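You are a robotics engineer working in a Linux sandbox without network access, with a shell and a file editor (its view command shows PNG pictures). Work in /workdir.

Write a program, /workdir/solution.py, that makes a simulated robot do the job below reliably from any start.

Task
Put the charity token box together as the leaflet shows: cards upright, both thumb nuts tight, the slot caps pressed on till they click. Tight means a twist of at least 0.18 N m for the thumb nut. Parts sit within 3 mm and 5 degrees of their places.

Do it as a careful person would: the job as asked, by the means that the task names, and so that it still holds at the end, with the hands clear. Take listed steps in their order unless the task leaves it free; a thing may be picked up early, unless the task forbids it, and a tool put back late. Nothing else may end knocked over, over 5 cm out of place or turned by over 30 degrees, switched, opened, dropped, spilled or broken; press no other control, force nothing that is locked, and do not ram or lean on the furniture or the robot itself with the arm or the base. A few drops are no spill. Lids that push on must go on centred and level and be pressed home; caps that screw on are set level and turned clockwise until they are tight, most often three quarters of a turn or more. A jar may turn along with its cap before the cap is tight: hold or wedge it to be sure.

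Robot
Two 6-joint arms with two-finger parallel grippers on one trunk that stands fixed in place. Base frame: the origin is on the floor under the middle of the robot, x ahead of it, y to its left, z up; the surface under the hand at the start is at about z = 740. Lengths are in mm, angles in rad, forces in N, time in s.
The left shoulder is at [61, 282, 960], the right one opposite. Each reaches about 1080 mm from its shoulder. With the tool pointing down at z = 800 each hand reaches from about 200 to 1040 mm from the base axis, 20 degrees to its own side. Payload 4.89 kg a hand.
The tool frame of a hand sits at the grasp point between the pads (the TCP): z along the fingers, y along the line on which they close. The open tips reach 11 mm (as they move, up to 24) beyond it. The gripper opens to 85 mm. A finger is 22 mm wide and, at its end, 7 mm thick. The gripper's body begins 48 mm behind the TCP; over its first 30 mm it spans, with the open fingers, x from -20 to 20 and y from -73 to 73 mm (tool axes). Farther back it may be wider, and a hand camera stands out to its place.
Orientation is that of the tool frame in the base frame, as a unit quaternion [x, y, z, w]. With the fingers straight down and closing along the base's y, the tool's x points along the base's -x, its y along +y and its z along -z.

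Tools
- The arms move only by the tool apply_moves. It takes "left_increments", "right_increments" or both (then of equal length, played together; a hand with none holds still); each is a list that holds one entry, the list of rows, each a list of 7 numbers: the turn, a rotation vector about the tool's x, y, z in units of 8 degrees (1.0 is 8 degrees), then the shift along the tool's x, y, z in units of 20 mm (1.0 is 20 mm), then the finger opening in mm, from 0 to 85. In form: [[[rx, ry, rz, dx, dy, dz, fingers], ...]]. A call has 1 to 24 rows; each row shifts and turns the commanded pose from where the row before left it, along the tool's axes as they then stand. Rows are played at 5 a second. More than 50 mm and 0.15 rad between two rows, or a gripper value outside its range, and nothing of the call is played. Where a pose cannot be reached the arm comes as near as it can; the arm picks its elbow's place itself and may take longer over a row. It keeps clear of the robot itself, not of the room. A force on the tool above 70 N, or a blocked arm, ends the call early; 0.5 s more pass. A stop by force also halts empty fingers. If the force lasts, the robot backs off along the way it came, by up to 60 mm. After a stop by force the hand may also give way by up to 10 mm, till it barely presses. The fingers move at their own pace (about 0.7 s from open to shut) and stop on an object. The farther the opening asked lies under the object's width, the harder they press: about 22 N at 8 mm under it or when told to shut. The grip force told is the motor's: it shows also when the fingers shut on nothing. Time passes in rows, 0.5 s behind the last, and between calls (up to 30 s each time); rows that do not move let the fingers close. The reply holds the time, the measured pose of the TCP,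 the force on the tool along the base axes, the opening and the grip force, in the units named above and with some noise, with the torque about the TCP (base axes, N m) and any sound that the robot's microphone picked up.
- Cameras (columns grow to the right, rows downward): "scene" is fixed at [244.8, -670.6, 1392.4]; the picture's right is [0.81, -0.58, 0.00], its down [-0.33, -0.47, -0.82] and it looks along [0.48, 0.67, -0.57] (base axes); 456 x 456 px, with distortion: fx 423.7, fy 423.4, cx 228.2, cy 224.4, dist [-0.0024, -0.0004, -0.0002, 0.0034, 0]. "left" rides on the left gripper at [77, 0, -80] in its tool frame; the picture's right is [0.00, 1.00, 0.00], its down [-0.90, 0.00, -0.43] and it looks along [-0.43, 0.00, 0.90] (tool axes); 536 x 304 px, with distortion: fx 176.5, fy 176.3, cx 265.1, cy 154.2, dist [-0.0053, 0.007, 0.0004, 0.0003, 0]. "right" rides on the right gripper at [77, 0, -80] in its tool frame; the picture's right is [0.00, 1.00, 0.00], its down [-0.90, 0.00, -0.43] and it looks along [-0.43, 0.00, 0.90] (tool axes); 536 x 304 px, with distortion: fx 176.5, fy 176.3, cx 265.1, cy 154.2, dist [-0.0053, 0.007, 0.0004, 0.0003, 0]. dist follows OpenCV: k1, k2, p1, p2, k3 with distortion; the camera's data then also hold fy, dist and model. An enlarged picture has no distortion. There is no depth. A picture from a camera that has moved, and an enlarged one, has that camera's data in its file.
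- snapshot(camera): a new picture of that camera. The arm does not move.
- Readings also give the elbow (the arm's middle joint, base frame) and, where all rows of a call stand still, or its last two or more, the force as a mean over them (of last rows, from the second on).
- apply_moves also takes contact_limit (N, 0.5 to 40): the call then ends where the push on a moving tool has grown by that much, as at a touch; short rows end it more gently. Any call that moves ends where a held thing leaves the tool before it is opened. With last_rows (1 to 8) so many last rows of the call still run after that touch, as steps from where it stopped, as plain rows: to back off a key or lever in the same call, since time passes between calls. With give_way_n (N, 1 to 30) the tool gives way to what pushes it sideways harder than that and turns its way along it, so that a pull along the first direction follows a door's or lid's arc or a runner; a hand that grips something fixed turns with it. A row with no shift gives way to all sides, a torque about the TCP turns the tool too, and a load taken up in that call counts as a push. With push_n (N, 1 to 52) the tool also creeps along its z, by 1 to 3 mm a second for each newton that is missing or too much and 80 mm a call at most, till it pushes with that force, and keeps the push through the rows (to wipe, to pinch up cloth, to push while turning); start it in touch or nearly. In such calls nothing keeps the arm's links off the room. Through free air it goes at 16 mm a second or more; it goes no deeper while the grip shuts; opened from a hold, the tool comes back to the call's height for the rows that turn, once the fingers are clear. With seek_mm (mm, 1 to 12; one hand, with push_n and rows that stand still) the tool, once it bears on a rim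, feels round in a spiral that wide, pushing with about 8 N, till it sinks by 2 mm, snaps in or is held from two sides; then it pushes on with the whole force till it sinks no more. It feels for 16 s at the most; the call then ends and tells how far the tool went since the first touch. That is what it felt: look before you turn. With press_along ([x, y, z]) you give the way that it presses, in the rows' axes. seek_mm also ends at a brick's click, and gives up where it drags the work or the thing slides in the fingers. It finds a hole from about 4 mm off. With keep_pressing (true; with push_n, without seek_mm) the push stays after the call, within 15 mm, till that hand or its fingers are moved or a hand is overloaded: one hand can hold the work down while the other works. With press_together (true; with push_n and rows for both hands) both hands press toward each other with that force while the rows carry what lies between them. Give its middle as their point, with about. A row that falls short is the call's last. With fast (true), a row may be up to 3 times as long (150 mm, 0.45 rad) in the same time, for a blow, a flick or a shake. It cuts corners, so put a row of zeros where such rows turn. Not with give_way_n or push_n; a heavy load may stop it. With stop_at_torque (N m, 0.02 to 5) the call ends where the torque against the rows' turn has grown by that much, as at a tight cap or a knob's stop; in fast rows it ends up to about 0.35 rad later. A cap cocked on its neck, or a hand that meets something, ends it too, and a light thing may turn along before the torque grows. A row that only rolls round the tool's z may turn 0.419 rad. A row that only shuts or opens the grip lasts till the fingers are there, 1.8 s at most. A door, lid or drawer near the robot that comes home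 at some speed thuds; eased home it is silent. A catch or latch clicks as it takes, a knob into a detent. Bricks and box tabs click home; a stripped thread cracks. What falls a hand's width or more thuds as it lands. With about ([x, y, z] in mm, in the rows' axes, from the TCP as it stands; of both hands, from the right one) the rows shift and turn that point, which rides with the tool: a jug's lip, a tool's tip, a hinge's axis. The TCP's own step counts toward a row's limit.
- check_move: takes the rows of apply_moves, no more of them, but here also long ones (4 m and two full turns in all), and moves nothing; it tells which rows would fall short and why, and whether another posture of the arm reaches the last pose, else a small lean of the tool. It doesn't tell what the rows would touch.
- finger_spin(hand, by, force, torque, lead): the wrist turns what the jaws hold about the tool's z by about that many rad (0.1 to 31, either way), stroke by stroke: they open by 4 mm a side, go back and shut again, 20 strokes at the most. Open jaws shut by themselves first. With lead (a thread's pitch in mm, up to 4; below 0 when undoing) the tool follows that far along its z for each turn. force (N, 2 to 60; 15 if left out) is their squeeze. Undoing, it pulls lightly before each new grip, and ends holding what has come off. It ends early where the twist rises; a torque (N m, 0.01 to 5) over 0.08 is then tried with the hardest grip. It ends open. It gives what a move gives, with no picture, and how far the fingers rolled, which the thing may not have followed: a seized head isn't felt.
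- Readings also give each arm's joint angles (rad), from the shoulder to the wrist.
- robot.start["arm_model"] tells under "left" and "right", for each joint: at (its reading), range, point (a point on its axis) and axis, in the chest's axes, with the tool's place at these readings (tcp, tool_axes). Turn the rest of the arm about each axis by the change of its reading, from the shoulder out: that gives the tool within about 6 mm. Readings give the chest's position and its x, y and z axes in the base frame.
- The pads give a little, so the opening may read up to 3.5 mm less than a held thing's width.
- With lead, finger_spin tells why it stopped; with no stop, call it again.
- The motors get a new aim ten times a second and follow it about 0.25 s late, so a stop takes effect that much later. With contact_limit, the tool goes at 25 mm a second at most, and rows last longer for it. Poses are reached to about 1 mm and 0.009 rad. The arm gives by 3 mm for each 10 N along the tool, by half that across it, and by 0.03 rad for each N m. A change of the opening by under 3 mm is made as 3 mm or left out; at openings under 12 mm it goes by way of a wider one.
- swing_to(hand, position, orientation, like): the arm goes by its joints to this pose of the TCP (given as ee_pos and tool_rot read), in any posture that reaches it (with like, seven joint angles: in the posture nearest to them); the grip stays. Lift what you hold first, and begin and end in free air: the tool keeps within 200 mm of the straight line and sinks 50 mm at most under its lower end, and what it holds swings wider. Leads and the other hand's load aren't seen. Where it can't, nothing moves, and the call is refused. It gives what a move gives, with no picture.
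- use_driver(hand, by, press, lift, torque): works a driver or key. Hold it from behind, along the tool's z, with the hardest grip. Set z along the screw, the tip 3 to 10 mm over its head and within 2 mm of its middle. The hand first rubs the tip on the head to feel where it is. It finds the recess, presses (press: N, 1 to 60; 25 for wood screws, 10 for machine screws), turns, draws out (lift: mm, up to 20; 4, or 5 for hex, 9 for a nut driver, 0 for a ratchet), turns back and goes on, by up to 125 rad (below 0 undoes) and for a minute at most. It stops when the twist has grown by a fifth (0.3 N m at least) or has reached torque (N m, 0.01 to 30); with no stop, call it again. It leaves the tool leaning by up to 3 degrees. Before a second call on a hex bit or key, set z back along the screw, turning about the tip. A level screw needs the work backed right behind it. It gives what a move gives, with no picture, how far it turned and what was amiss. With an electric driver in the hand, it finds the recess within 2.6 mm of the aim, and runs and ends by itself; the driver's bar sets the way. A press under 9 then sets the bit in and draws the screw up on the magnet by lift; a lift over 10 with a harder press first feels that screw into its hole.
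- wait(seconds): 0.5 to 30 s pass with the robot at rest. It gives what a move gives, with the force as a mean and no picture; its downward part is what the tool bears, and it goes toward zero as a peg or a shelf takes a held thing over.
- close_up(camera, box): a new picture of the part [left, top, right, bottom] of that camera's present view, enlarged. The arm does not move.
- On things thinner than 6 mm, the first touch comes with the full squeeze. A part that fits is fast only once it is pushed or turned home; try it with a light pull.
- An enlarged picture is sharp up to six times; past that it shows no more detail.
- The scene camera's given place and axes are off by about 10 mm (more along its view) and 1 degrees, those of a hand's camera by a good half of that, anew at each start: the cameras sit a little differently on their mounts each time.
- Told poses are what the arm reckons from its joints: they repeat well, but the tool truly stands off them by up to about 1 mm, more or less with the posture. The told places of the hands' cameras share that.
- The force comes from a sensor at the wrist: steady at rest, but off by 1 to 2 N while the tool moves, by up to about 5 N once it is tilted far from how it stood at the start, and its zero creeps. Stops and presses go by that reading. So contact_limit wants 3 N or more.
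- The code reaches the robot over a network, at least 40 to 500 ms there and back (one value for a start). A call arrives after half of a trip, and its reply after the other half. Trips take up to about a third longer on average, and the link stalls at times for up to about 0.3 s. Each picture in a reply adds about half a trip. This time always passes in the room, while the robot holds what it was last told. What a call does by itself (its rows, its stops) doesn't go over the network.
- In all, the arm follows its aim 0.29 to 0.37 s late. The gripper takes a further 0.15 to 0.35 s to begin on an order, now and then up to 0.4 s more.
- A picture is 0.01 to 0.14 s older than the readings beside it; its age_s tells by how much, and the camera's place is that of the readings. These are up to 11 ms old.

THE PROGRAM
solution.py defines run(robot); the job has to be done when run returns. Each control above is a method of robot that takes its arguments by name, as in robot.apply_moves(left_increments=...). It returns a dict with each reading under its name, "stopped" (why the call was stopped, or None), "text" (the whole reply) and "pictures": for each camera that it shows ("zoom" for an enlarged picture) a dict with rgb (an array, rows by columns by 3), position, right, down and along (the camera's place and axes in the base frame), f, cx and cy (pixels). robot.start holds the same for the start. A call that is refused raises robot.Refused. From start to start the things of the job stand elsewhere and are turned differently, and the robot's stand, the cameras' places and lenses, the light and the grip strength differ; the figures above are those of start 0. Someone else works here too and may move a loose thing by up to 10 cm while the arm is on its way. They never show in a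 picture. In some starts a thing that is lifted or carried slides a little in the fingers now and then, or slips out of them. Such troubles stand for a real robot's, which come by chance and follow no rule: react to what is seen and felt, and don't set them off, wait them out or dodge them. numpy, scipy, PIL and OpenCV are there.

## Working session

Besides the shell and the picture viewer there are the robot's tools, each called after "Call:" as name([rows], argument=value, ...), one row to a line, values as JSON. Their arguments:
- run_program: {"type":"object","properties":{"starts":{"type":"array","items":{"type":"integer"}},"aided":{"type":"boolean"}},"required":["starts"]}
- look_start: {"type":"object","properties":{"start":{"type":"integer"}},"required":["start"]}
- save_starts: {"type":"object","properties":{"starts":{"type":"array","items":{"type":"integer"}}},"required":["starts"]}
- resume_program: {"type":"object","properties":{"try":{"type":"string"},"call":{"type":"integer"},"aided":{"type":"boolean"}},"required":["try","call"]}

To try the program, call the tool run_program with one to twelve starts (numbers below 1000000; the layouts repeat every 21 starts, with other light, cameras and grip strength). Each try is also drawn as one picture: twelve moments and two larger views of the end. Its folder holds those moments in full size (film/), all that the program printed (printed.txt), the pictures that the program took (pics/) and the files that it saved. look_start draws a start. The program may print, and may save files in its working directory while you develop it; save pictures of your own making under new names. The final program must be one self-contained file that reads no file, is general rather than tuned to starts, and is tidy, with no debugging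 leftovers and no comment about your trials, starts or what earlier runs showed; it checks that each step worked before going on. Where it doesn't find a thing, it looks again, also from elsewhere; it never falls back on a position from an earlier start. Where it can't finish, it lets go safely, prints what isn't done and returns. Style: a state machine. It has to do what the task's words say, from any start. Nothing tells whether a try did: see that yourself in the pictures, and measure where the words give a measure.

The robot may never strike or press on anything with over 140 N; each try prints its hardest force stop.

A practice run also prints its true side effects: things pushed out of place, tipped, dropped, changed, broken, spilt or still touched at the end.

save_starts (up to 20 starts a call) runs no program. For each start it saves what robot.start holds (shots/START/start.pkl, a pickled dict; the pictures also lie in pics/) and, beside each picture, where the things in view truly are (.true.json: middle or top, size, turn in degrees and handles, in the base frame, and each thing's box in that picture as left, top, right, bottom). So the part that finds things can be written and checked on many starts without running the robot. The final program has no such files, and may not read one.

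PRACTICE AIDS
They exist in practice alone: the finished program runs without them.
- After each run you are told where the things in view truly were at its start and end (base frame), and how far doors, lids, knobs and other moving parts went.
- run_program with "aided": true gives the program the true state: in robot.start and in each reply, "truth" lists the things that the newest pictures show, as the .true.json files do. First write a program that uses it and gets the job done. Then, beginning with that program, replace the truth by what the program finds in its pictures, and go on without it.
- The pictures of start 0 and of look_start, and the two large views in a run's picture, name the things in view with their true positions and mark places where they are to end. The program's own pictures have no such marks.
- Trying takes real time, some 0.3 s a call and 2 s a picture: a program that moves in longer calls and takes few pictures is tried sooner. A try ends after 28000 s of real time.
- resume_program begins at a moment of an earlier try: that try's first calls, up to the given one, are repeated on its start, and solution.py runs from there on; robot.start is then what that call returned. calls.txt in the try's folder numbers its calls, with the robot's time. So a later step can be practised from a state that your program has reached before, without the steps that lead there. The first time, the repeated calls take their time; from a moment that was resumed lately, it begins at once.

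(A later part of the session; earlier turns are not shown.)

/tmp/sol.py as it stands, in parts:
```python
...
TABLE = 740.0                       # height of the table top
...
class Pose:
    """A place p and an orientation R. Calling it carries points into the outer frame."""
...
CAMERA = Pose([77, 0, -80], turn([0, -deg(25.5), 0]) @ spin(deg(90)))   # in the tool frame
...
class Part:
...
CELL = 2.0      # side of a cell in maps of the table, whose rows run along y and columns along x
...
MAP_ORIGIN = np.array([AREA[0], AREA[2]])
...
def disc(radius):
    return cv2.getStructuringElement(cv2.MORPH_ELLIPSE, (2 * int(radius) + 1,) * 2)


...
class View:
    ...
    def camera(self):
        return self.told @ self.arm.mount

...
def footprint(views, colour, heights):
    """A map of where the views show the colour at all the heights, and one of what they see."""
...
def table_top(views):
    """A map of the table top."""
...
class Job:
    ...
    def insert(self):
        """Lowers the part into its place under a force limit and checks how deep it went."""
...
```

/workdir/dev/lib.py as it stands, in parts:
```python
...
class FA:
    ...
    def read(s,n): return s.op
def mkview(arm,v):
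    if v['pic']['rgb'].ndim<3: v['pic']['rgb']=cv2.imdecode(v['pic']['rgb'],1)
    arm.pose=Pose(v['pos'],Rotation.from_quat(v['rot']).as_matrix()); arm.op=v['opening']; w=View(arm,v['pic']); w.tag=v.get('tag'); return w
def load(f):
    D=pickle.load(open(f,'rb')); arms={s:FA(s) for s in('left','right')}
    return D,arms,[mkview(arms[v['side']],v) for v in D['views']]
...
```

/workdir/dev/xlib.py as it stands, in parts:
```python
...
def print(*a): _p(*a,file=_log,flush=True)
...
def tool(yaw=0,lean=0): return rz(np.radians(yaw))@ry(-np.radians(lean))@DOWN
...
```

```bash
cd /workdir && awk '/== blue card/,/== tube/' runs/021_start8/log.txt | grep -v "fit SOCKETS.*d=\[ *-\?0\.[0-9]* *-\?0\.[0-9]* *-\?0\. *\] r=\[-\?0\. *-\?0\. *-\?0\.0" | cut -c1-230 | head -120
```

```text
== blue card from [ 891.8 -199.5  745. ] right lean 15/15 w 4 cost 27 cpu 0.0
  [locate] #47 t=73.4
    fit BASE green #50 sup=0.85 at=[856.37  94.05 740.  ] d=[ 0.71 -0.2   0.  ] r=[-0.    0.   -0.25] TRUE-est=[-0.4  0.9 -0.5] yaw0.0 tilt0
  [pick] #50 t=86.0
    fit CARD blue #52 sup=0.99 at=[ 892.9  -199.17  745.  ] d=[ 0.65  0.25 -0.  ] r=[-0.   -0.    0.62] TRUE-est=[-0.9  0.2 -0. ] yaw0.0 tilt0
    #54 apply_moves t=92.2 ['contact_limit'] p=[890.1, -200.2, 795.4] F=[0.3, 0.6, -0.3] T=[-0.06, 0.03, -0.04] op=22.0 
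  [carry] #55 t=93.7
    route 26 rows, heights [17, 55, 79, 52, 52, 52, 52, 52, 52] cpu 0.3
    #56 apply_moves t=95.7 [] p=[868.4, -177.0, 870.2] F=[0.9, 0.1, -0.1] T=[0.0, 0.13, -0.04] op=0.0 stopped in row 6 (right hand): the held thing left the tool; the commanded pose is now the measured one
  [scan] #57 t=96.9
  [search] #63 t=109.5
    TRUTH CARD blue [('blue', [889.0, -201.0, 770.0], 19.0, 0), ('yell', [905.0, -239.0, 770.0], 18.0, 0), ('red ', [879.0, -159.0, 770.0], 18.0, 0)]
    patches []
  [survey] #63 t=109.5
  [search] #81 t=135.7
    TRUTH CARD blue [('blue', [889.0, -201.0, 770.0], 19.0, 0), ('yell', [905.0, -239.0, 770.0], 18.0, 0), ('red ', [879.0, -159.0, 770.0], 18.0, 0)]
    patches []
  [survey] #81 t=135.7
  [search] #99 t=167.5
    TRUTH CARD blue [('blue', [889.0, -201.0, 770.0], 19.0, 0), ('yell', [905.0, -239.0, 770.0], 18.0, 0), ('red ', [879.0, -159.0, 770.0], 18.0, 0)]
    patches [([889.0, -209.0, 740.0], 0.18)]
    FALLEN CARD blue #105 near [ 889.36 -208.9   740.  ] sup=0.75 mid=[ 888.66 -200.33  769.66] tilt 1 cpu 0.7 TRUE-est=[ 0.3 -0.7  0.3] yaw-0.1 tilt0
  [inspect] #105 t=180.0
    fit SOCKETS green #111 sup=0.87 at=[855.93  94.56 740.  ] d=[ 0.27  0.31 -0.  ] r=[ 0.   -0.   -0.06] TRUE-est=[ 0.1  0.4 -0.5] yaw-0.2 tilt0
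    fit SOCKETS green #111 sup=0.87 at=[855.93  94.56 740.  ] d=[-0. -0. -0.] r=[ 0. -0.  0.] TRUE-est=[ 0.1  0.4 -0.5] yaw-0.2 tilt0
    fit SOCKETS green #111 sup=0.87 at=[855.93  94.56 740.  ] d=[-0.07  0.56 -0.  ] r=[ 0.   -0.   -2.83] TRUE-est=[ 0.1  0.4 -0.5] yaw-0.2 tilt0
    fit SOCKETS green #111 sup=0.87 at=[855.93  94.56 740.  ] d=[-0. -0. -0.] r=[ 0. -0. -0.] TRUE-est=[ 0.1  0.4 -0.5] yaw-0.2 tilt0
    fit SOCKETS green #111 sup=0.54 at=[858.87 153.82 740.  ] d=[ 0.87  9.82 -0.  ] r=[-0.    0.   -2.79] TRUE-est=[ -2.9 -58.8  -0.5] yaw-0.2 tilt0
    fit SOCKETS green #111 sup=0.53 at=[858.87 153.82 740.  ] d=[-0. -0. -0.] r=[-0.  0.  0.] TRUE-est=[ -2.9 -58.8  -0.5] yaw-0.2 tilt0
== blue card from [ 888.69 -200.06  744.66] right lean 15/15 w 4 cost 27 cpu 0.0
  [locate] #111 t=194.0
    fit BASE green #114 sup=0.83 at=[856.58  94.62 740.  ] d=[0.65 0.06 0.  ] r=[-0.   -0.   -0.11] TRUE-est=[-0.6  0.4 -0.5] yaw-0.1 tilt0
  [pick] #114 t=199.6
    fit CARD blue #116 sup=0.98 at=[ 889.1  -200.02  744.66] d=[ 0.55  0.21 -0.  ] r=[0.   0.   0.67] TRUE-est=[-0.1 -0.7  0.3] yaw-0.7 tilt0
    #118 apply_moves t=206.2 ['contact_limit'] p=[886.5, -201.5, 794.7] F=[0.7, 0.2, 0.1] T=[-0.01, 0.12, -0.03] op=21.6 
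  [carry] #119 t=207.8
    route 26 rows, heights [17, 55, 79, 52, 52, 52, 52, 52, 52] cpu 0.3
  [align] #121 t=214.8
    fit BASE green #122 sup=0.77 at=[856.64  94.26 740.  ] d=[ 0.72 -0.31  0.  ] r=[-0.    0.   -0.27] TRUE-est=[-0.6  0.7 -0.5] yaw0.1 tilt0
    fit CARD blue #122 sup=1.00 at=[814.97 165.21 786.98] d=[-0.76 -0.29 -1.8 ] r=[ 0.06 -0.14 -0.7 ] TRUE-est=[ 0.1 -1.1 -2. ] yaw-0.8 tilt0
    fit CARD blue #122 sup=1.00 at=[815.23 164.94 786.7 ] d=[-1.76 -0.6  -6.42] r=[ 0.15 -0.18 -0.78] TRUE-est=[-0.1 -0.8 -1.7] yaw-0.8 tilt0
    fit CARD blue #122 sup=0.42 at=[814.76 165.25 775.05] d=[-0.28 -0.08  0.08] r=[-0.01 -0.47 -0.31] TRUE-est=[ 0.3 -1.  10. ] yaw-0.4 tilt0
    fit CARD blue #122 sup=0.38 at=[814.89 166.13 770.06] d=[-1.14 -0.16  0.3 ] r=[-0.   -1.27 -0.57] TRUE-est=[ 0.2 -1.5 14.9] yaw-0.7 tilt0
    fit CARD blue #122 sup=0.35 at=[814.85 165.59 765.05] d=[-0.62 -0.15  0.17] r=[-0.01 -0.64 -0.49] TRUE-est=[ 0.2 -1.3 20. ] yaw-0.6 tilt0
    fit CARD blue #123 sup=1.00 at=[814.98 164.92 785.02] d=[ 0.04 -0.31  0.02] r=[ 0.14  0.   -0.34] TRUE-est=[ 0.1 -0.9 -0. ] yaw-0.4 tilt0
  [insert] #123 t=214.8
    #126 apply_moves t=220.1 ['contact_limit'] p=[815.3, 162.1, 807.6] F=[0.1, -0.1, 0.2] T=[0.01, 0.06, 0.01] op=4.0 stopped in row 9 (right hand): TOUCH
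  [check] #128 t=222.7
    fit CARD blue #130 sup=0.84 at=[816.88 164.81 757.8 ] d=[-0.23  1.54 -0.  ] r=[1.7  0.04 0.19] TRUE-est=[-1.1  0.2  0.2] yaw-0.4 tilt0
== yellow card from [ 904.98 -239.35  745.  ] right lean 0/0 w 4 cost 12 cpu 0.0
  [locate] #130 t=224.7
    fit BASE green #133 sup=0.83 at=[856.71  94.49 740.  ] d=[ 0.78 -0.07  0.  ] r=[-0.   -0.   -0.13] TRUE-est=[-0.7  0.5 -0.5] yaw-0.0 tilt0
  [pick] #133 t=228.2
    fit CARD yellow #135 sup=0.98 at=[ 905.21 -239.03  745.  ] d=[ 0.3   0.38 -0.  ] r=[-0.   -0.    0.03] TRUE-est=[-0.2  0.   0. ] yaw-0.1 tilt0
    #137 apply_moves t=234.4 ['contact_limit'] p=[905.8, -239.5, 793.4] F=[0.2, -0.4, 0.6] T=[0.05, 0.02, 0.02] op=21.6 
  [carry] #138 t=235.7
    route 27 rows, heights [16, 40, 40, 40, 44, 43, 44, 44, 52] cpu 0.4
  [align] #140 t=242.9
    fit BASE green #141 sup=0.83 at=[857.02  94.3  740.  ] d=[ 1.09 -0.27 -0.  ] r=[-0.    0.   -0.01] TRUE-est=[-1.   0.7 -0.5] yaw-0.2 tilt0
    fit SOCKETS green #142 sup=0.85 at=[855.84  95.13 740.01] d=[-0.09  0.57  0.01] r=[-0.   -0.    0.11] TRUE-est=[ 0.2 -0.1 -0.5] yaw-0.3 tilt0
    fit CARD yellow #141 sup=1.00 at=[811.81  98.59 783.6 ] d=[-1.7  -0.11  0.29] r=[ 0.04 -1.06 -0.46] TRUE-est=[ 0.3 -1.2 -2.6] yaw-0.5 tilt0
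    fit CARD yellow #141 sup=1.00 at=[812.02  98.32 783.36] d=[-1.42 -0.37 -4.46] r=[ 0.13 -1.04 -0.44] TRUE-est=[ 0.1 -0.9 -2.4] yaw-0.5 tilt0
    fit CARD yellow #141 sup=0.48 at=[811.83  98.84 773.91] d=[-1.94 -0.12 -0.02] r=[ 0.04 -1.21 -0.47] TRUE-est=[ 0.3 -1.4  7.1] yaw-0.5 tilt0
    fit CARD yellow #141 sup=0.41 at=[811.84  98.94 768.91] d=[-2.05 -0.12 -0.02] r=[ 0.03 -1.2  -0.43] TRUE-est=[ 0.3 -1.5 12.1] yaw-0.5 tilt0
    fit CARD yellow #141 sup=0.34 at=[811.85  99.07 763.92] d=[-2.18 -0.12 -0.03] r=[ 0.03 -1.24 -0.41] TRUE-est=[ 0.3 -1.6 17.1] yaw-0.4 tilt0
    fit CARD yellow #142 sup=1.00 at=[812.07  96.83 783.89] d=[ 0.04 -0.47  0.01] r=[ 0.08  0.   -0.48] TRUE-est=[ 0.1  0.1 -2.9] yaw-0.5 tilt0
  [insert] #142 t=242.9
    #145 apply_moves t=247.1 ['contact_limit'] p=[811.8, 98.3, 817.7] F=[0.4, 0.0, 0.5] T=[0.0, 0.06, 0.02] op=4.0 stopped in row 4 (right hand): TOUCH
  [align] #146 t=248.0
    fit BASE green #147 sup=0.81 at=[856.53  94.49 740.  ] d=[ 0.61 -0.07  0.  ] r=[-0.    0.   -0.27] TRUE-est=[-0.5  0.5 -0.5] yaw0.1 tilt0
    fit SOCKETS green #148 sup=0.90 at=[855.91  95.19 740.01] d=[-0.01  0.63  0.01] r=[-0.   -0.    0.12] TRUE-est=[ 0.1 -0.2 -0.5] yaw-0.3 tilt0
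    fit CARD yellow #147 sup=1.00 at=[811.78  98.04 779.5 ] d=[-0.93  0.04  1.08] r=[-0.02 -0.98 -0.05] TRUE-est=[ 0.1 -0.5 -1.5] yaw-0.6 tilt1
    fit CARD yellow #147 sup=1.00 at=[812.02  97.73 779.23] d=[-0.64 -0.21 -3.65] r=[ 0.07 -0.98 -0.02] TRUE-est=[-0.1 -0.2 -1.2] yaw-0.5 tilt1
    fit CARD yellow #147 sup=0.44 at=[811.85  97.87 770.59] d=[-0.75 -0.04 -0.  ] r=[ 0.01 -0.43 -0.07] TRUE-est=[ 0.1 -0.6  7.4] yaw-0.6 tilt1
    fit CARD yellow #147 sup=0.41 at=[811.86  97.92 765.59] d=[-0.81 -0.04 -0.  ] r=[ 0.01 -0.44 -0.11] TRUE-est=[ 0.1 -0.6 12.4] yaw-0.6 tilt1
    fit CARD yellow #147 sup=0.41 at=[811.86  98.1  760.59] d=[-0.99 -0.04 -0.  ] r=[ 0.02 -0.7  -0.08] TRUE-est=[ 0.1 -0.7 17.4] yaw-0.6 tilt1
    fit CARD yellow #148 sup=1.00 at=[811.69  97.11 780.58] d=[0.01 0.08 0.01] r=[-0.05  0.    0.05] TRUE-est=[ 0.2 -0.  -2.6] yaw-0.5 tilt1
  [insert] #148 t=248.0
    #151 apply_moves t=251.8 ['contact_limit'] p=[812.7, 97.8, 817.9] F=[0.2, -0.2, 0.8] T=[0.05, 0.1, 0.01] op=4.0 stopped in row 3 (right hand): TOUCH
  [align] #152 t=252.7
    fit BASE green #153 sup=0.80 at=[856.58  94.3  740.  ] d=[ 0.66 -0.26  0.  ] r=[-0.    0.   -0.22] TRUE-est=[-0.6  0.7 -0.5] yaw0.1 tilt0
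    fit SOCKETS green #154 sup=0.90 at=[855.97  95.22 740.01] d=[0.05 0.65 0.01] r=[-0.   -0.    0.12] TRUE-est=[ 0.  -0.2 -0.5] yaw-0.3 tilt0
    fit CARD yellow #153 sup=1.00 at=[811.58  98.05 779.83] d=[-1.33 -0.03  0.64] r=[-0.   -1.01 -0.22] TRUE-est=[ 0.4 -0.8 -1.8] yaw-0.8 tilt0
    fit CARD yellow #153 sup=1.00 at=[811.81  97.75 779.57] d=[-1.01 -0.29 -4.1 ] r=[ 0.09 -1.02 -0.2 ] TRUE-est=[ 0.2 -0.5 -1.6] yaw-0.8 tilt0
    fit CARD yellow #153 sup=0.44 at=[811.62  97.81 770.47] d=[-1.09 -0.08 -0.  ] r=[ 0.01 -0.3  -0.26] TRUE-est=[ 0.4 -0.8  7.5] yaw-0.9 tilt0
    fit CARD yellow #153 sup=0.41 at=[811.62  97.81 765.47] d=[-1.09 -0.08 -0.  ] r=[ 0.01 -0.34 -0.29] TRUE-est=[ 0.4 -0.8 12.5] yaw-0.9 tilt0
    fit CARD yellow #153 sup=0.38 at=[811.62  97.89 760.48] d=[-1.17 -0.08 -0.  ] r=[ 0.01 -0.45 -0.24] TRUE-est=[ 0.4 -0.8 17.5] yaw-0.9 tilt0
    fit CARD yellow #154 sup=0.97 at=[811.45  96.82 780.5 ] d=[-0.09  0.03 -0.02] r=[-0.01 -0.01  0.13] TRUE-est=[ 0.5  0.  -2.5] yaw-0.5 tilt0
  [insert] #154 t=252.7
    #157 apply_moves t=257.4 ['contact_limit'] p=[812.0, 97.2, 808.8] F=[0.4, -0.6, 1.5] T=[0.08, 0.06, 0.02] op=4.0 stopped in row 8 (right hand): TOUCH
  [check] #159 t=260.1
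    fit CARD yellow #161 sup=0.94 at=[812.58  99.19 756.38] d=[-2.49  0.48 -1.42] r=[-0.17  1.56 -0.41] TRUE-est=[-0.6 -1.5  1.6] yaw0.2 tilt0
== red card from [ 877.96 -158.56  745.  ] right lean 0/0 w 4 cost 9 cpu 0.0
  [locate] #161 t=262.0
    fit BASE green #164 sup=0.80 at=[856.69  94.52 740.  ] d=[ 0.77 -0.04  0.  ] r=[-0.    0.   -0.13] TRUE-est=[-0.7  0.5 -0.5] yaw-0.0 tilt0
  [pick] #164 t=265.5
    fit CARD red #166 sup=0.99 at=[ 879.87 -159.18  745.  ] d=[ 1.4   0.49 -0.  ] r=[-0.   -0.    0.06] TRUE-est=[-0.9  0.2  0. ] yaw0.1 tilt0
    #168 apply_moves t=271.7 ['contact_limit'] p=[880.2, -159.7, 793.2] F=[0.5, -0.3, 0.6] T=[0.06, 0.06, 0.02] op=21.6 
  [carry] #169 t=273.0
    route 17 rows, heights [16, 40, 40, 42, 53, 53] cpu 0.2
  [align] #170 t=277.3
    fit BASE green #171 sup=0.85 at=[856.78  94.77 740.  ] d=[0.85 0.21 0.  ] r=[-0.    0.   -0.12] TRUE-est=[-0.8  0.2 -0.5] yaw-0.1 tilt0
    fit CARD red #171 sup=1.00 at=[807.78  30.22 787.83] d=[-1.16 -0.21 -1.93] r=[ 0.07 -0.49 -0.2 ] TRUE-est=[ 1.2 -2.  -1.8] yaw-0.8 tilt0
    fit CARD red #171 sup=0.45 at=[807.7   30.53 780.9 ] d=[-1.46 -0.1  -0.  ] r=[ 0.02 -0.75 -0.32] TRUE-est=[ 1.2 -2.2  5.1] yaw-0.9 tilt0
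    fit CARD red #171 sup=0.69 at=[807.53  30.62 772.53] d=[-1.55  0.08  3.37] r=[-0.05 -0.35 -0.37] TRUE-est=[ 1.4 -2.5 13.5] yaw-0.9 tilt0
    fit CARD red #171 sup=0.69 at=[807.8   30.28 772.19] d=[-1.21 -0.22 -1.29] r=[ 0.07 -0.28 -0.38] TRUE-est=[ 1.1 -2.2 13.8] yaw-1.0 tilt0
    fit CARD red #171 sup=0.43 at=[807.62  30.51 765.  ] d=[-1.44 -0.03  0.9 ] r=[-0.02 -0.48 -0.29] TRUE-est=[ 1.3 -2.3 21. ] yaw-0.9 tilt0
    fit CARD red #172 sup=0.90 at=[808.37  28.89 785.85] d=[ 0.14 -0.85  0.05] r=[ 0.34  0.02 -0.49] TRUE-est=[ 0.7 -0.9  0.1] yaw-1.1 tilt0
  [insert] #172 t=277.3
    #175 apply_moves t=281.5 ['contact_limit'] p=[808.7, 29.1, 814.9] F=[0.2, 0.1, 1.3] T=[0.03, 0.05, 0.01] op=4.0 stopped in row 4 (right hand): TOUCH
  [align] #176 t=282.4
    fit BASE green #177 sup=0.84 at=[856.85  94.91 740.  ] d=[0.92 0.35 0.  ] r=[-0.  0. -0.] TRUE-est=[-0.9  0.1 -0.5] yaw-0.2 tilt0
    fit CARD red #177 sup=1.00 at=[808.44  28.21 781.87] d=[-0.23 -0.06 -1.42] r=[ 0.02 -0.85 -0.15] TRUE-est=[-0.3 -0.7 -0.9] yaw-0.6 tilt1
    fit CARD red #177 sup=0.79 at=[808.23  28.3  771.74] d=[-0.26  0.17  3.71] r=[-0.07  0.18 -0.33] TRUE-est=[-0.2 -1.2  9.3] yaw-0.8 tilt1
    fit CARD red #177 sup=0.79 at=[808.47  27.98 771.4 ] d=[ 0.01 -0.1  -0.94] r=[ 0.03  0.2  -0.31] TRUE-est=[-0.4 -0.9  9.6] yaw-0.8 tilt1
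    fit CARD red #177 sup=0.52 at=[808.36  28.05 764.4 ] d=[-0.04  0.02  1.05] r=[-0.01  0.28 -0.25] TRUE-est=[-0.3 -1.  16.6] yaw-0.7 tilt1
    fit CARD red #177 sup=0.52 at=[808.61  27.79 763.93] d=[ 0.17 -0.26 -3.48] r=[ 0.09  0.14 -0.23] TRUE-est=[-0.5 -0.7 17.1] yaw-0.7 tilt1
    fit CARD red #178 sup=1.00 at=[808.06  28.09 780.47] d=[-0.07  0.32 -0.01] r=[ 0.02 -0.01  0.39] TRUE-est=[ 0.  -0.9  0.5] yaw-0.1 tilt1
  [insert] #178 t=282.4
    #181 apply_moves t=286.5 ['contact_limit'] p=[809.1, 29.2, 815.0] F=[0.4, -0.2, 0.1] T=[0.05, 0.06, 0.0] op=4.0 stopped in row 4 (right hand): TOUCH
```

```bash
cd /workdir && awk '/== red card/,/== tube/' runs/021_start19/log.txt | grep -E "^==|FALLEN|TRUTH|patches|left the tool|\[s" | cut -c1-260 | head -40; cat dev/v2.py
```

```text
== red card from [ 945.77 -150.55  745.  ] right lean 5/5 w 4 cost 14 cpu 0.0
    #94 apply_moves t=158.8 [] p=[769.3, -5.0, 920.4] F=[0.0, -0.7, 0.0] T=[0.08, -0.01, 0.01] op=0.0 stopped in row 2 (right hand): the held thing left the tool; the commanded pose is now the measured one
  [scan] #94 t=158.8
  [search] #100 t=171.9
    TRUTH CARD red [('blue', [783.0, 132.0, 783.0], -95.0, 0), ('yell', [776.0, 64.0, 783.0], 85.0, 0), ('red ', [770.0, -2.0, 788.0], 85.0, 13)]
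    patches []
  [survey] #100 t=171.9
  [search] #118 t=198.6
    TRUTH CARD red [('blue', [783.0, 132.0, 783.0], -95.0, 0), ('yell', [776.0, 64.0, 783.0], 85.0, 0), ('red ', [770.0, -2.0, 788.0], 85.0, 13)]
    patches []
  [survey] #118 t=198.6
  [search] #136 t=230.0
    TRUTH CARD red [('blue', [783.0, 132.0, 783.0], -95.0, 0), ('yell', [776.0, 64.0, 783.0], 85.0, 0), ('red ', [770.0, -2.0, 788.0], 85.0, 13)]
    patches [([780.0, 4.0, 740.0], 0.21)]
    FALLEN CARD red #142 near [779.58   4.04 740.  ] sup=0.87 mid=[771.1  -2.3 787.4] tilt 13 cpu 0.6 TRUE-est=[-1.1  0.3  0.6] yaw-0.3 tilt13
== red card from [771.84   3.2  763.02] right lean 8/5 w 4 cost 16 cpu 0.1
== tube behind the red card from [713.46 419.34 740.01] left lean 0/0 w 50 cost 7 cpu 1.4
# v2.py run n:x0,y0,x1,y1 ... : crops with the first fit of each shape drawn
import sys; sys.path.insert(0,'/workdir/dev')
from lib import *
D=pickle.load(open(f'runs/{sys.argv[1]}/data.pkl','rb')); arms={s:FA(s) for s in('left','right')}
for s,(p,R) in D['mounts'].items(): arms[s].mount=Pose(p,R)
ims=[]
for a in sys.argv[2:]:
    n,*box=a.split(':'); i=[k for k,v in enumerate(D['views']) if v['n']==int(n)][0]; v=mkview(arms[D['views'][i]['side']],D['views'][i])
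    items={}
    for f in D['fits']:
        if i in f['views']: items.setdefault(f['shape'],(getattr(sol,f['shape']),f['colour'],Pose(*f['guess'])))
    if box:
        x0,y0,x1,y1=map(int,box[0].split(',')); k=int(536/(x1-x0)); ims.append(draw(v,items.values(),k)[y0*k:y1*k,x0*k:x1*k])
    else: ims.append(draw(v,items.values()))
sheet(ims,'view/v.png',3 if len(ims)>4 else 2)
```

```bash
cd /workdir/dev && cat > s1.py <<'E'
"patches in every recorded scan: old and new"
import sys; sys.path.insert(0,'/workdir/dev')
from lib import *
import re,ast
def pat(views, where, part, height, hs):
    hits = np.max([footprint(views, part.colour, [height + h])[0] for h in hs],axis=0) * where
    labels, count = ndimage.label(cv2.morphologyEx(np.uint8(hits > 0.25), cv2.MORPH_OPEN, disc(1)))
    numbers = range(1, count + 1)
    size = 0.7 * part.shape.height * np.ptp(part.shape.outline) / CELL ** 2
    return [(np.r_[MAP_ORIGIN + CELL * np.flip(middle), height], area / size)
            for middle, area in zip(ndimage.center_of_mass(hits ** 3, labels, numbers),
                                    ndimage.sum(hits ** 2, labels, numbers)) if area > 0.02 * size]
for d in sorted(glob.glob('/workdir/runs/02*')+glob.glob('/workdir/runs/019*')):
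    try: L=open(d+'/log.txt').read()
    except: continue
    ev=re.findall(r'\[scan\] #\d+[^\n]*\n(?:    [^\n]*\n)*?  \[search\] #(\d+)[^\n]*\n    TRUTH (\w+) (\w+) ([^\n]*)',L)[:4]
    if not ev: continue
    D=pickle.load(open(d+'/data.pkl','rb')); arms={s:FA(s) for s in('left','right')}
    for s,(p,R) in D['mounts'].items(): arms[s].mount=Pose(p,R)
    V=lambda k: mkview(arms[D['views'][k]['side']],D['views'][k])
    table=table_top([V(k) for k in range(8)])
    for n,sh,col,T in ev:
        i=[k for k,v in enumerate(D['views']) if v['n']==int(n)][0]; views=[V(k) for k in (i-2,i-1,i)]
        T=[t for t in ast.literal_eval(T) if sh not in('CARD','CAP') or t[0].strip()==col[:4]]
        if not T: continue
        aim=views[1].camera([0,0,0]); c=views[1].tool(CAMERA.p+400*np.array([-.2,0,.98]))
        t=min(T,key=lambda t:np.linalg.norm(c-t[1])); part=Part(getattr(sol,sh),col); o=[]
        for hs in ((10,),(10,40),(10,30,50)):
            P=pat(views,table,part,TABLE,hs)
            if not P: o.append('none'.ljust(30)); continue
            near=[q for q in P if np.linalg.norm(q[0][:2]-t[1][:2])<45] or P
            b=max(near,key=lambda q:q[1])
            o.append(f"err {np.linalg.norm(b[0][:2]-t[1][:2]):3.0f} size {b[1]:.2f} of {sum(q[1]>.1 for q in P):2d}".ljust(30))
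        print(d[-11:],sh[:4],col[:3],t[1][2],'tilt',t[3],'\t',*o)
E
python3 s1.py
```

```text
019_start12 TUBE cle 791.0 tilt 0 	 err  13 size 0.81 of  5        err  11 size 0.89 of  5        err  10 size 0.91 of  6       
019_start13 CAP blu 749.0 tilt 0 	 err   2 size 3.24 of  2        err   1 size 3.41 of  2        err   1 size 3.47 of  2       
/019_start4 CAP blu 749.0 tilt 0 	 err   1 size 3.26 of  1        err   1 size 3.39 of  1        err   1 size 3.43 of  1       
/019_start6 CARD red 752.0 tilt 113 	 err   3 size 1.07 of  4        err   2 size 1.17 of  5        err   2 size 1.19 of  5       
/019_start6 NUT bla 753.0 tilt 90 	 err   1 size 1.19 of  6        err   1 size 1.29 of 12        err   1 size 1.33 of 13       
/019_start6 NUT bla 749.0 tilt 0 	 err 136 size 7.62 of 11        err 137 size 8.29 of 18        err 118 size 10.89 of 14      
/019_start6 NUT bla 753.0 tilt 90 	 err   2 size 1.33 of  7        err   1 size 1.44 of  9        err   1 size 1.47 of 12       
/019_start8 CARD blu 788.0 tilt 16 	 err   3 size 0.35 of  2        err   2 size 0.45 of  3        err   2 size 0.49 of  2       
/020_start1 CAP blu 749.0 tilt 0 	 err   1 size 3.26 of  1        err   1 size 3.36 of  1        err   1 size 3.40 of  1       
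020_start16 CAP blu 749.0 tilt 0 	 err   1 size 3.29 of  1        err   1 size 3.46 of  1        err   1 size 3.52 of  1       
020_start16 NUT bla 748.0 tilt 0 	 err   1 size 1.79 of  5        err   2 size 1.92 of 11        err   2 size 1.96 of 11       
020_start19 CARD yel 770.0 tilt 92 	 err   7 size 1.14 of  2        err   7 size 1.25 of  2        err   7 size 1.32 of  2       
020_start19 CARD yel 742.0 tilt 90 	 err   6 size 0.70 of  2        err   6 size 0.74 of  2        err   6 size 0.76 of  2       
/020_start6 PLAT whi 866.0 tilt 6 	 err 350 size 13.28 of  3       err 338 size 16.65 of  3       err 333 size 17.81 of  3      
/020_start6 NUT bla 748.0 tilt 0 	 err   1 size 1.71 of  8        err   1 size 2.02 of 13        err   1 size 2.15 of 15       
/020_start8 TUBE cle 765.0 tilt 90 	 err  15 size 2.23 of  5        err  48 size 3.31 of  4        err  55 size 3.54 of  4       
021_start15 NUT bla 748.0 tilt 0 	 err   1 size 1.90 of  6        err   1 size 2.03 of  6        err   1 size 2.07 of  9       
021_start15 NUT bla 748.0 tilt 0 	 err   1 size 1.85 of  7        err   1 size 1.96 of 10        err   1 size 2.00 of 12       
021_start15 NUT bla 748.0 tilt 0 	 err   1 size 1.84 of  6        err   1 size 1.94 of  6        err   1 size 1.99 of  8       
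021_start15 NUT bla 748.0 tilt 0 	 err   1 size 1.88 of  5        err   1 size 1.99 of  5        err   1 size 2.04 of  6       
021_start19 CARD red 788.0 tilt 13 	 err   7 size 0.07 of  1        err   4 size 0.15 of  3        err   5 size 0.18 of  3       
021_start19 PLAT whi 746.0 tilt 0 	 err 172 size 19.47 of  1       err 161 size 24.06 of  1       err 158 size 25.67 of  1      
021_start19 PLAT whi 746.0 tilt 0 	 err   1 size 5.05 of  2        err   1 size 5.31 of  3        err   1 size 5.40 of  3       
021_start19 PLAT whi 746.0 tilt 0 	 err   4 size 4.71 of  2        err   4 size 5.01 of  2        err   4 size 5.12 of  3       
/021_start6 NUT bla 748.0 tilt 0 	 err   1 size 1.61 of 10        err   2 size 1.89 of 12        err   2 size 1.99 of 14       
/021_start6 CAP yel 749.0 tilt 0 	 err   1 size 3.36 of  2        err   0 size 3.44 of  2        err   0 size 3.47 of  2       
/021_start8 CARD blu 770.0 tilt 0 	 err   4 size 0.06 of  2        err   4 size 0.13 of  3        err   4 size 0.18 of  3       
/021_start8 PLAT whi 746.0 tilt 0 	 err  62 size 7.45 of  2        err 140 size 12.13 of  1       err 148 size 13.24 of  1      
/021_start8 PLAT whi 757.0 tilt 22 	 err 161 size 12.75 of  1       err 182 size 18.10 of  1       err 186 size 19.99 of  1      
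/021_start8 PLAT whi 746.0 tilt 0 	 err   7 size 6.16 of  3        err   7 size 6.29 of  3        err   6 size 6.35 of  3       
```

```bash
cd /workdir/dev && sed -i 's/for hs in ((10,),(10,40),(10,30,50))/for hs in ((10,),(min(part.shape.height\/2,25),))/; s/size = 0.7 \* part.shape.height \* np.ptp(part.shape.outline) \/ CELL \*\* 2/size = 0.8 * part.shape.height * np.sqrt(cv2.contourArea(np.float32(part.shape.outline))) \/ CELL ** 2/' s1.py && python3 s1.py | grep -v "NUT\|CAP"; awk '/== top plate/,/== left/' ../runs/021_start8/log.txt | grep -E "^==|FALLEN|TRUTH|patches|left the tool|\[s" | cut -c1-260 | head -40
```

```text
019_start12 TUBE cle 791.0 tilt 0 	 err  13 size 0.80 of  5        err  10 size 0.78 of  5       
/019_start6 CARD red 752.0 tilt 113 	 err   3 size 3.31 of  5        err   5 size 2.82 of  5       
/019_start8 CARD blu 788.0 tilt 16 	 err   3 size 1.09 of  3        err   1 size 1.08 of  3       
020_start19 CARD yel 770.0 tilt 92 	 err   7 size 3.51 of  2        err   7 size 3.56 of  2       
020_start19 CARD yel 742.0 tilt 90 	 err   6 size 2.17 of  2        err   5 size 1.80 of  2       
/020_start6 PLAT whi 866.0 tilt 6 	 err 350 size 26.76 of  3       err 353 size 26.79 of  3      
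/020_start8 TUBE cle 765.0 tilt 90 	 err  15 size 2.20 of  5        err  31 size 2.61 of  4       
021_start19 CARD red 788.0 tilt 13 	 err   7 size 0.22 of  2        err   6 size 0.25 of  3       
021_start19 PLAT whi 746.0 tilt 0 	 err 172 size 39.22 of  1       err 173 size 38.97 of  1      
021_start19 PLAT whi 746.0 tilt 0 	 err   1 size 10.17 of  2       err   1 size 10.33 of  2      
021_start19 PLAT whi 746.0 tilt 0 	 err   4 size 9.49 of  2        err   5 size 9.63 of  2       
/021_start8 CARD blu 770.0 tilt 0 	 err   4 size 0.19 of  3        err   4 size 0.23 of  3       
/021_start8 PLAT whi 746.0 tilt 0 	 err  62 size 15.00 of  3       err  56 size 14.70 of  3      
/021_start8 PLAT whi 757.0 tilt 22 	 err 161 size 25.68 of  1       err 159 size 25.18 of  1      
/021_start8 PLAT whi 746.0 tilt 0 	 err   7 size 12.40 of  3       err   8 size 12.55 of  3      
== top plate from [865.8  303.02 740.11] left lean 20/20 w 61 cost 66 cpu 0.0
  [scan] #296 t=447.2
  [search] #302 t=458.8
    TRUTH PLATE white [('top ', [933.0, 357.0, 746.0], 1.0, 0)]
    patches [([951.0, 356.0, 740.0], 6.12)]
    patches []
    FALLEN PLATE white #309 near [951.15 355.95 740.  ] sup=0.98 mid=[933.37 356.5  746.  ] tilt 0 cpu 2.4 TRUE-est=[-0.4  0.5  0. ] yaw-0.2 tilt0
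== top plate from [933.37 356.5  740.  ] left lean 0/0 w 61 cost 49 cpu 0.0
    #325 apply_moves t=507.5 [] p=[904.6, 225.3, 925.4] F=[0.8, 0.1, 0.3] T=[-0.04, 0.11, 0.02] op=49.2 heard: thud | stopped in row 12 (left hand): the held thing left the tool; the commanded pose is now the measured one
  [scan] #326 t=508.4
  [search] #332 t=519.3
    TRUTH PLATE white [('top ', [915.0, 259.0, 757.0], -34.0, 22)]
    patches [([1082.0, -55.0, 740.0], 0.13), ([925.0, 256.0, 740.0], 4.96), ([1167.0, 352.0, 740.0], 0.66)]
    patches []
    FALLEN PLATE white #339 near [925.23 255.96 740.  ] sup=0.29 mid=[895.61 269.94 753.01] tilt 11 cpu 2.2 TRUE-est=[ 19.4 -10.9   4. ] yaw0.1 tilt22
    FALLEN PLATE white #346 near [1166.96  352.46  740.  ] sup=0.10 mid=[1205.11  306.21  769.96] tilt 13 cpu 2.0 TRUE-est=[-290.1  -47.2  -13. ] yaw-76.1 tilt22
    FALLEN PLATE white #353 near [1081.76  -55.22  740.  ] sup=0.10 mid=[1119.92  -20.1   795.74] tilt 17 cpu 2.1 TRUE-est=[-204.9  279.1  -38.7] yaw-23.3 tilt22
  [survey] #353 t=576.5
  [search] #370 t=604.1
    TRUTH PLATE white [('top ', [915.0, 259.0, 757.0], -34.0, 22)]
    patches [([1128.0, -69.0, 740.0], 0.22), ([931.0, 256.0, 740.0], 4.71), ([1162.0, 341.0, 740.0], 0.71)]
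    patches []
    FALLEN PLATE white #377 near [931.43 255.91 740.  ] sup=0.93 mid=[915.04 258.37 757.83] tilt 23 cpu 2.3 TRUE-est=[-0.   0.6 -0.8] yaw-0.2 tilt22
== RELAY PLATE white to [720. 200.] tilt 0 from [913.75 256.46 752.28] left lean 23/0 w 20 cost 57 cpu 0.1
    #394 apply_moves t=658.1 [] p=[830.8, 308.2, 921.1] F=[0.3, -0.6, 0.3] T=[0.12, 0.01, 0.01] op=7.2 stopped in row 14 (left hand): the held thing left the tool; the commanded pose is now the measured one
  [scan] #395 t=659.1
  [search] #401 t=669.7
    TRUTH PLATE white [('top ', [886.0, 276.0, 746.0], -5.0, 0)]
    patches [([893.0, 274.0, 740.0], 6.17), ([1167.0, 349.0, 740.0], 0.6)]
    patches []
    FALLEN PLATE white #408 near [893.32 274.45 740.  ] sup=0.98 mid=[885.88 275.53 746.  ] tilt 0 cpu 2.3 TRUE-est=[0.1 0.5 0. ] yaw-0.4 tilt0
== RELAY PLATE white to [720. 200.] tilt 0 from [885.88 275.53 740.  ] left lean 20/20 w 20 cost 76 cpu 0.1
    #424 apply_moves t=720.7 [] p=[852.9, 284.3, 847.7] F=[-0.8, -0.1, 0.2] T=[0.03, -0.12, 0.05] op=7.2 stopped in row 6 (left hand): the held thing left the tool; the commanded pose is now the measured one
  [scan] #425 t=721.8
  [search] #431 t=732.0
    TRUTH PLATE white [('top ', [887.0, 280.0, 746.0], -4.0, 0)]
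    patches [([895.0, 278.0, 740.0], 6.07), ([1152.0, 345.0, 740.0], 1.07)]
    patches []
    FALLEN PLATE white #438 near [895.35 278.06 740.  ] sup=0.97 mid=[886.89 279.12 746.  ] tilt 0 cpu 2.3 TRUE-est=[0.1 0.9 0. ] yaw-0.2 tilt0
== RELAY PLATE white to [720. 200.] tilt 0 from [886.89 279.12 740.  ] left lean 15/15 w 20 cost 72 cpu 0.1
```

```bash
cd /workdir && awk '/== RELAY PLATE/,/== left/' runs/021_start8/log.txt | grep -vE "SOCKETS|fit CARD|fit TUBE|patches|fit BASE" | cut -c1-220 | head -70; echo; for f in runs/0{19,20,21}*/log.txt; do grep -A12 -E "^== .*(PLATE|top plate)" $f | grep -E "^==.*(PLATE|plate)|left the tool" | sed -E 's/ from \[[^]]*\]//; s/ to \[.*tilt/ tilt/; s/.*stopped in (row [0-9]+).*/   SLIP \1/; s/cpu.*//' | tr '\n' ' ' | sed "s|^|$(basename $(dirname $f)) |"; echo; done | cut -c1-330
```

```text
== RELAY PLATE white to [720. 200.] tilt 0 from [913.75 256.46 752.28] left lean 23/0 w 20 cost 57 cpu 0.1
  [locate] #384 t=638.3
  [pick] #388 t=647.0
    fit PLATE white #390 sup=1.00 at=[913.82 256.22 752.28] d=[-0.08 -0.19  0.  ] r=[-0.   -0.   -0.09] TRUE-est=[-0.1  0.9 -0.8] yaw-0.2 tilt22
    #392 apply_moves t=653.5 ['contact_limit'] p=[891.4, 283.3, 776.4] F=[-0.4, -0.6, 0.6] T=[0.12, -0.1, 0.04] op=37.6 
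  [carry] #393 t=654.8
    route 28 rows, heights [14, 57, 100, 143, 132, 33, 26, 28, 29, 18] cpu 0.1
    #394 apply_moves t=658.1 [] p=[830.8, 308.2, 921.1] F=[0.3, -0.6, 0.3] T=[0.12, 0.01, 0.01] op=7.2 stopped in row 14 (left hand): the held thing left the tool; the commanded pose is now the measured one
  [scan] #395 t=659.1
  [search] #401 t=669.7
    TRUTH PLATE white [('top ', [886.0, 276.0, 746.0], -5.0, 0)]
    FALLEN PLATE white #408 near [893.32 274.45 740.  ] sup=0.98 mid=[885.88 275.53 746.  ] tilt 0 cpu 2.3 TRUE-est=[0.1 0.5 0. ] yaw-0.4 tilt0
  [inspect] #408 t=686.3
== RELAY PLATE white to [720. 200.] tilt 0 from [885.88 275.53 740.  ] left lean 20/20 w 20 cost 76 cpu 0.1
  [locate] #415 t=704.9
  [pick] #418 t=711.2
    fit PLATE white #420 sup=0.92 at=[885.83 274.28 740.02] d=[-0.4  -1.3   0.02] r=[-0.   -0.   -0.02] TRUE-est=[ 0.2  1.7 -0. ] yaw-0.3 tilt0
    #422 apply_moves t=717.7 ['contact_limit'] p=[852.8, 284.6, 768.9] F=[-0.7, -0.1, 1.0] T=[0.05, -0.12, 0.09] op=37.6 
  [carry] #423 t=719.0
    route 26 rows, heights [14, 59, 104, 149, 129, 40, 25, 25, 27] cpu 0.1
    #424 apply_moves t=720.7 [] p=[852.9, 284.3, 847.7] F=[-0.8, -0.1, 0.2] T=[0.03, -0.12, 0.05] op=7.2 stopped in row 6 (left hand): the held thing left the tool; the commanded pose is now the measured one
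  [scan] #425 t=721.8
  [search] #431 t=732.0
    TRUTH PLATE white [('top ', [887.0, 280.0, 746.0], -4.0, 0)]
    FALLEN PLATE white #438 near [895.35 278.06 740.  ] sup=0.97 mid=[886.89 279.12 746.  ] tilt 0 cpu 2.3 TRUE-est=[0.1 0.9 0. ] yaw-0.2 tilt0
  [inspect] #438 t=748.7
== RELAY PLATE white to [720. 200.] tilt 0 from [886.89 279.12 740.  ] left lean 15/15 w 20 cost 72 cpu 0.1
  [locate] #445 t=766.1
  [pick] #449 t=774.3
    fit PLATE white #451 sup=0.99 at=[887.37 278.44 740.02] d=[ 0.45 -0.78  0.02] r=[-0. -0. -0.] TRUE-est=[-0.4  1.6 -0. ] yaw-0.1 tilt0
    #453 apply_moves t=780.5 ['contact_limit'] p=[853.7, 286.8, 768.6] F=[-0.5, 0.2, 0.9] T=[0.02, -0.09, 0.05] op=38.0 
  [carry] #454 t=781.9
    route 25 rows, heights [14, 59, 104, 149, 130, 39, 25, 25, 18] cpu 0.1
    #455 apply_moves t=783.5 [] p=[853.8, 286.6, 835.4] F=[-0.5, 0.0, -0.4] T=[-0.02, -0.06, 0.03] op=8.4 stopped in row 5 (left hand): the held thing left the tool; the commanded pose is now the measured one
  [scan] #456 t=784.8
  [search] #462 t=795.2
    TRUTH PLATE white [('top ', [884.0, 280.0, 746.0], -7.0, 0)]
    FALLEN PLATE white #469 near [891.84 278.22 740.  ] sup=0.97 mid=[883.96 279.6  746.  ] tilt 0 cpu 2.2 TRUE-est=[0.  0.4 0. ] yaw-0.2 tilt0
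  [inspect] #469 t=811.9
== RELAY PLATE white to [720. 200.] tilt 0 from [883.96 279.6  740.  ] left lean 15/15 w 20 cost 72 cpu 0.1
  [locate] #476 t=829.7
  [pick] #480 t=837.5
    fit PLATE white #482 sup=0.96 at=[884.4  278.7  740.02] d=[ 0.13 -1.15  0.02] r=[-0.   -0.    0.01] TRUE-est=[-0.4  1.3 -0. ] yaw-0.2 tilt0
    #484 apply_moves t=843.5 ['contact_limit'] p=[851.4, 287.9, 768.6] F=[-0.3, 0.4, 0.7] T=[-0.04, -0.07, 0.05] op=38.0 
  [carry] #485 t=844.8
    route 26 rows, heights [14, 59, 104, 149, 130, 39, 25, 25, 26] cpu 0.1
  [set_down] #487 t=851.6
    fit PLATE white #488 sup=0.84 at=[720.58 200.26 756.35] d=[-1.15 -0.49  1.74] r=[ 2.32 -4.66 -0.62] TRUE-est=[-1.1  0.5 -1.3] yaw0.1 tilt6
    fit PLATE white #488 sup=0.84 at=[720.61 200.18 756.33] d=[-2.48 -0.58 -3.06] r=[ 2.29 -4.66 -0.64] TRUE-est=[-1.1  0.6 -1.3] yaw0.0 tilt6
    fit PLATE white #488 sup=0.32 at=[722.23 201.   749.31] d=[-3.52  0.24 -0.68] r=[-0.29 -8.99 -0.46] TRUE-est=[-2.3  0.   5.8] yaw-0.6 tilt6
    fit PLATE white #488 sup=0.34 at=[720.46 200.04 742.67] d=[-1.39 -0.71  0.44] r=[ 0.42 -0.31 -1.29] TRUE-est=[-1.4  0.9 12.3] yaw-1.2 tilt6
    fit PLATE white #488 sup=0.35 at=[721.37 199.82 739.42] d=[-2.71 -0.93 -1.01] r=[ 0.61  2.36 -1.17] TRUE-est=[-2.6  1.1 15.6] yaw-1.0 tilt6
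    #491 apply_moves t=856.0 ['contact_limit'] p=[715.5, 165.2, 770.3] F=[0.9, -1.1, 0.0] T=[0.09, 0.15, 0.07] op=20.4 stopped in row 6 (left hand): TOUCH
== top plate from [719.82 199.91 740.  ] left lean 0/0 w 61 cost 49 cpu 0.1
  [locate] #493 t=858.6
  [pick] #496 t=862.8
    fit PLATE white #498 sup=0.99 at=[718.96 200.76 740.  ] d=[-0.08  1.31  0.  ] r=[-0.   -0.    0.01] TRUE-est=[ 0.  -0.8 -0. ] yaw0.0 tilt0
    #500 apply_moves t=868.4 ['contact_limit'] p=[719.0, 200.6, 761.7] F=[0.9, -1.0, 0.1] T=[0.16, 0.12, 0.07] op=79.2 
  [carry] #501 t=869.7
    route 28 rows, heights [12, 42, 92, 145, 145, 145, 145, 164, 164, 157] cpu 0.2
  [align] #503 t=877.0
    fit PLATE white #505 sup=0.77 at=[874.18  91.19 896.87] d=[-1.12  0.94 -0.46] r=[-0.09  0.54 -0.06] TRUE-est=[-0.2  1.9 -0.9] yaw-0.1 tilt1
    fit PLATE white #505 sup=0.69 at=[873.97  91.45 896.42] d=[-0.87  0.72 -5.02] r=[-0.07 -0.28 -0.39] TRUE-est=[ 0.1  1.6 -0.4] yaw-0.5 tilt1
    fit PLATE white #505 sup=0.41 at=[874.16  92.49 886.27] d=[0.17 0.86 0.13] r=[-0.18  0.52  0.24] TRUE-est=[-0.1  0.6  9.7] yaw0.2 tilt1
    fit PLATE white #505 sup=0.34 at=[873.55  92.84 884.21] d=[ 0.49  0.23 -2.81] r=[-0.01  2.49  0.78] TRUE-est=[ 0.5  0.5 11.8] yaw0.7 tilt1
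    fit PLATE white #505 sup=0.15 at=[873.36  93.63 878.78] d=[ 1.27  0.   -2.38] r=[0.01 1.92 0.07] TRUE-est=[ 0.7 -0.4 17.2] yaw-0.0 tilt1
  [insert] #505 t=877.0
    #508 apply_moves t=883.7 ['contact_limit'] p=[872.6, 94.1, 877.8] F=[0.1, -0.5, 0.9] T=[0.08, -0.02, 0.05] op=60.8 stopped in row 16 (left hand): TOUCH
  [check] #510 t=886.4
    fit PLATE white #512 sup=0.94 at=[872.84  93.66 856.5 ] d=[-0.34 -0.77  0.5 ] r=[-0.1   0.04 -0.03] TRUE-est=[ 0.2  1.3 -0.5] yaw-0.3 tilt0




019_start12 == top plate left lean 5/5 w 61 cost 31  
019_start13 == top plate left lean 0/0 w 61 cost 23  

019_start4 == top plate left lean 5/5 w 61 cost 63  
019_start6 == top plate left lean 15/15 w 61 cost 49  

019_start9 == RELAY PLATE white tilt 0 left lean 0/0 w 20 cost 50  == top plate right lean 15/15 w 61 cost 48  
020_start0 == top plate left lean 0/0 w 61 cost 35  == top plate left lean 0/0 w 61 cost 60  
020_start1 == RELAY PLATE white tilt 0 left lean 0/0 w 20 cost 49  == top plate left lean 15/15 w 61 cost 47  
020_start10 == top plate left lean 0/0 w 61 cost 48  
020_start12 == top plate left lean 15/15 w 61 cost 47  == top plate right lean 5/5 w 61 cost 70  
020_start16 == top plate left lean 10/10 w 61 cost 42  == top plate left lean 0/0 w 61 cost 62  
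020_start19 == RELAY PLATE white tilt 0 left lean 15/15 w 20 cost 73  == RELAY PLATE white tilt 0 left lean 15/15 w 20 cost 73  == top plate left lean 0/0 w 61 cost 24  
020_start26 == top plate left lean 0/0 w 61 cost 24  == top plate left lean 15/15 w 61 cost 47  == top plate left lean 5/5 w 61 cost 70  == top plate left lean 5/5 w 61 cost 70  
020_start3 == RELAY PLATE white tilt 0 left lean 0/0 w 20 cost 44  == top plate right lean 0/0 w 61 cost 50  == top plate right lean 0/0 w 61 cost 50  
020_start6 == top plate left lean 5/5 w 61 cost 61  == top plate left lean 10/15 w 61 cost 45  
020_start8 == top plate left lean 20/20 w 61 cost 91  == top plate left lean 20/20 w 61 cost 91  
021_start10 == top plate left lean 5/5 w 61 cost 31  
021_start11 == RELAY PLATE white tilt 0 left lean 0/0 w 20 cost 46  == top plate left lean 0/0 w 61 cost 49  
021_start14 == top plate left lean 0/0 w 61 cost 23  
021_start15 == RELAY PLATE white tilt 0 right lean 45/45 w 61 cost 87  == top plate right lean 15/15 w 61 cost 76  
021_start16 == top plate left lean 10/10 w 61 cost 41  == top plate left lean 0/0 w 61 cost 62  
021_start18 == top plate left lean 0/0 w 61 cost 27  
021_start19 == RELAY PLATE white tilt 0 left lean 15/15 w 20 cost 73  == RELAY PLATE white tilt 0 left lean 30/30 w 20 cost 135  == top plate left lean 15/15 w 61 cost 48     SLIP row 5 == top plate left lean 15/15 w 61 cost 48  
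021_start2 == RELAY PLATE white tilt 0 left lean 0/0 w 20 cost 43  == top plate left lean 15/15 w 61 cost 47  
021_start6 == top plate left lean 5/5 w 61 cost 64  
021_start7 == top plate left lean 20/20 w 61 cost 81  
021_start8 == top plate left lean 20/20 w 61 cost 66  == top plate left lean 0/0 w 61 cost 49     SLIP row 12 == RELAY PLATE white tilt 0 left lean 23/0 w 20 cost 57     SLIP row 14 == RELAY PLATE white tilt 0 left lean 20/20 w 20 cost 76     SLIP row 6 == RELAY PLATE white tilt 0 left lean 15/15 w 20 cost 72     SLIP row 5 == R
```

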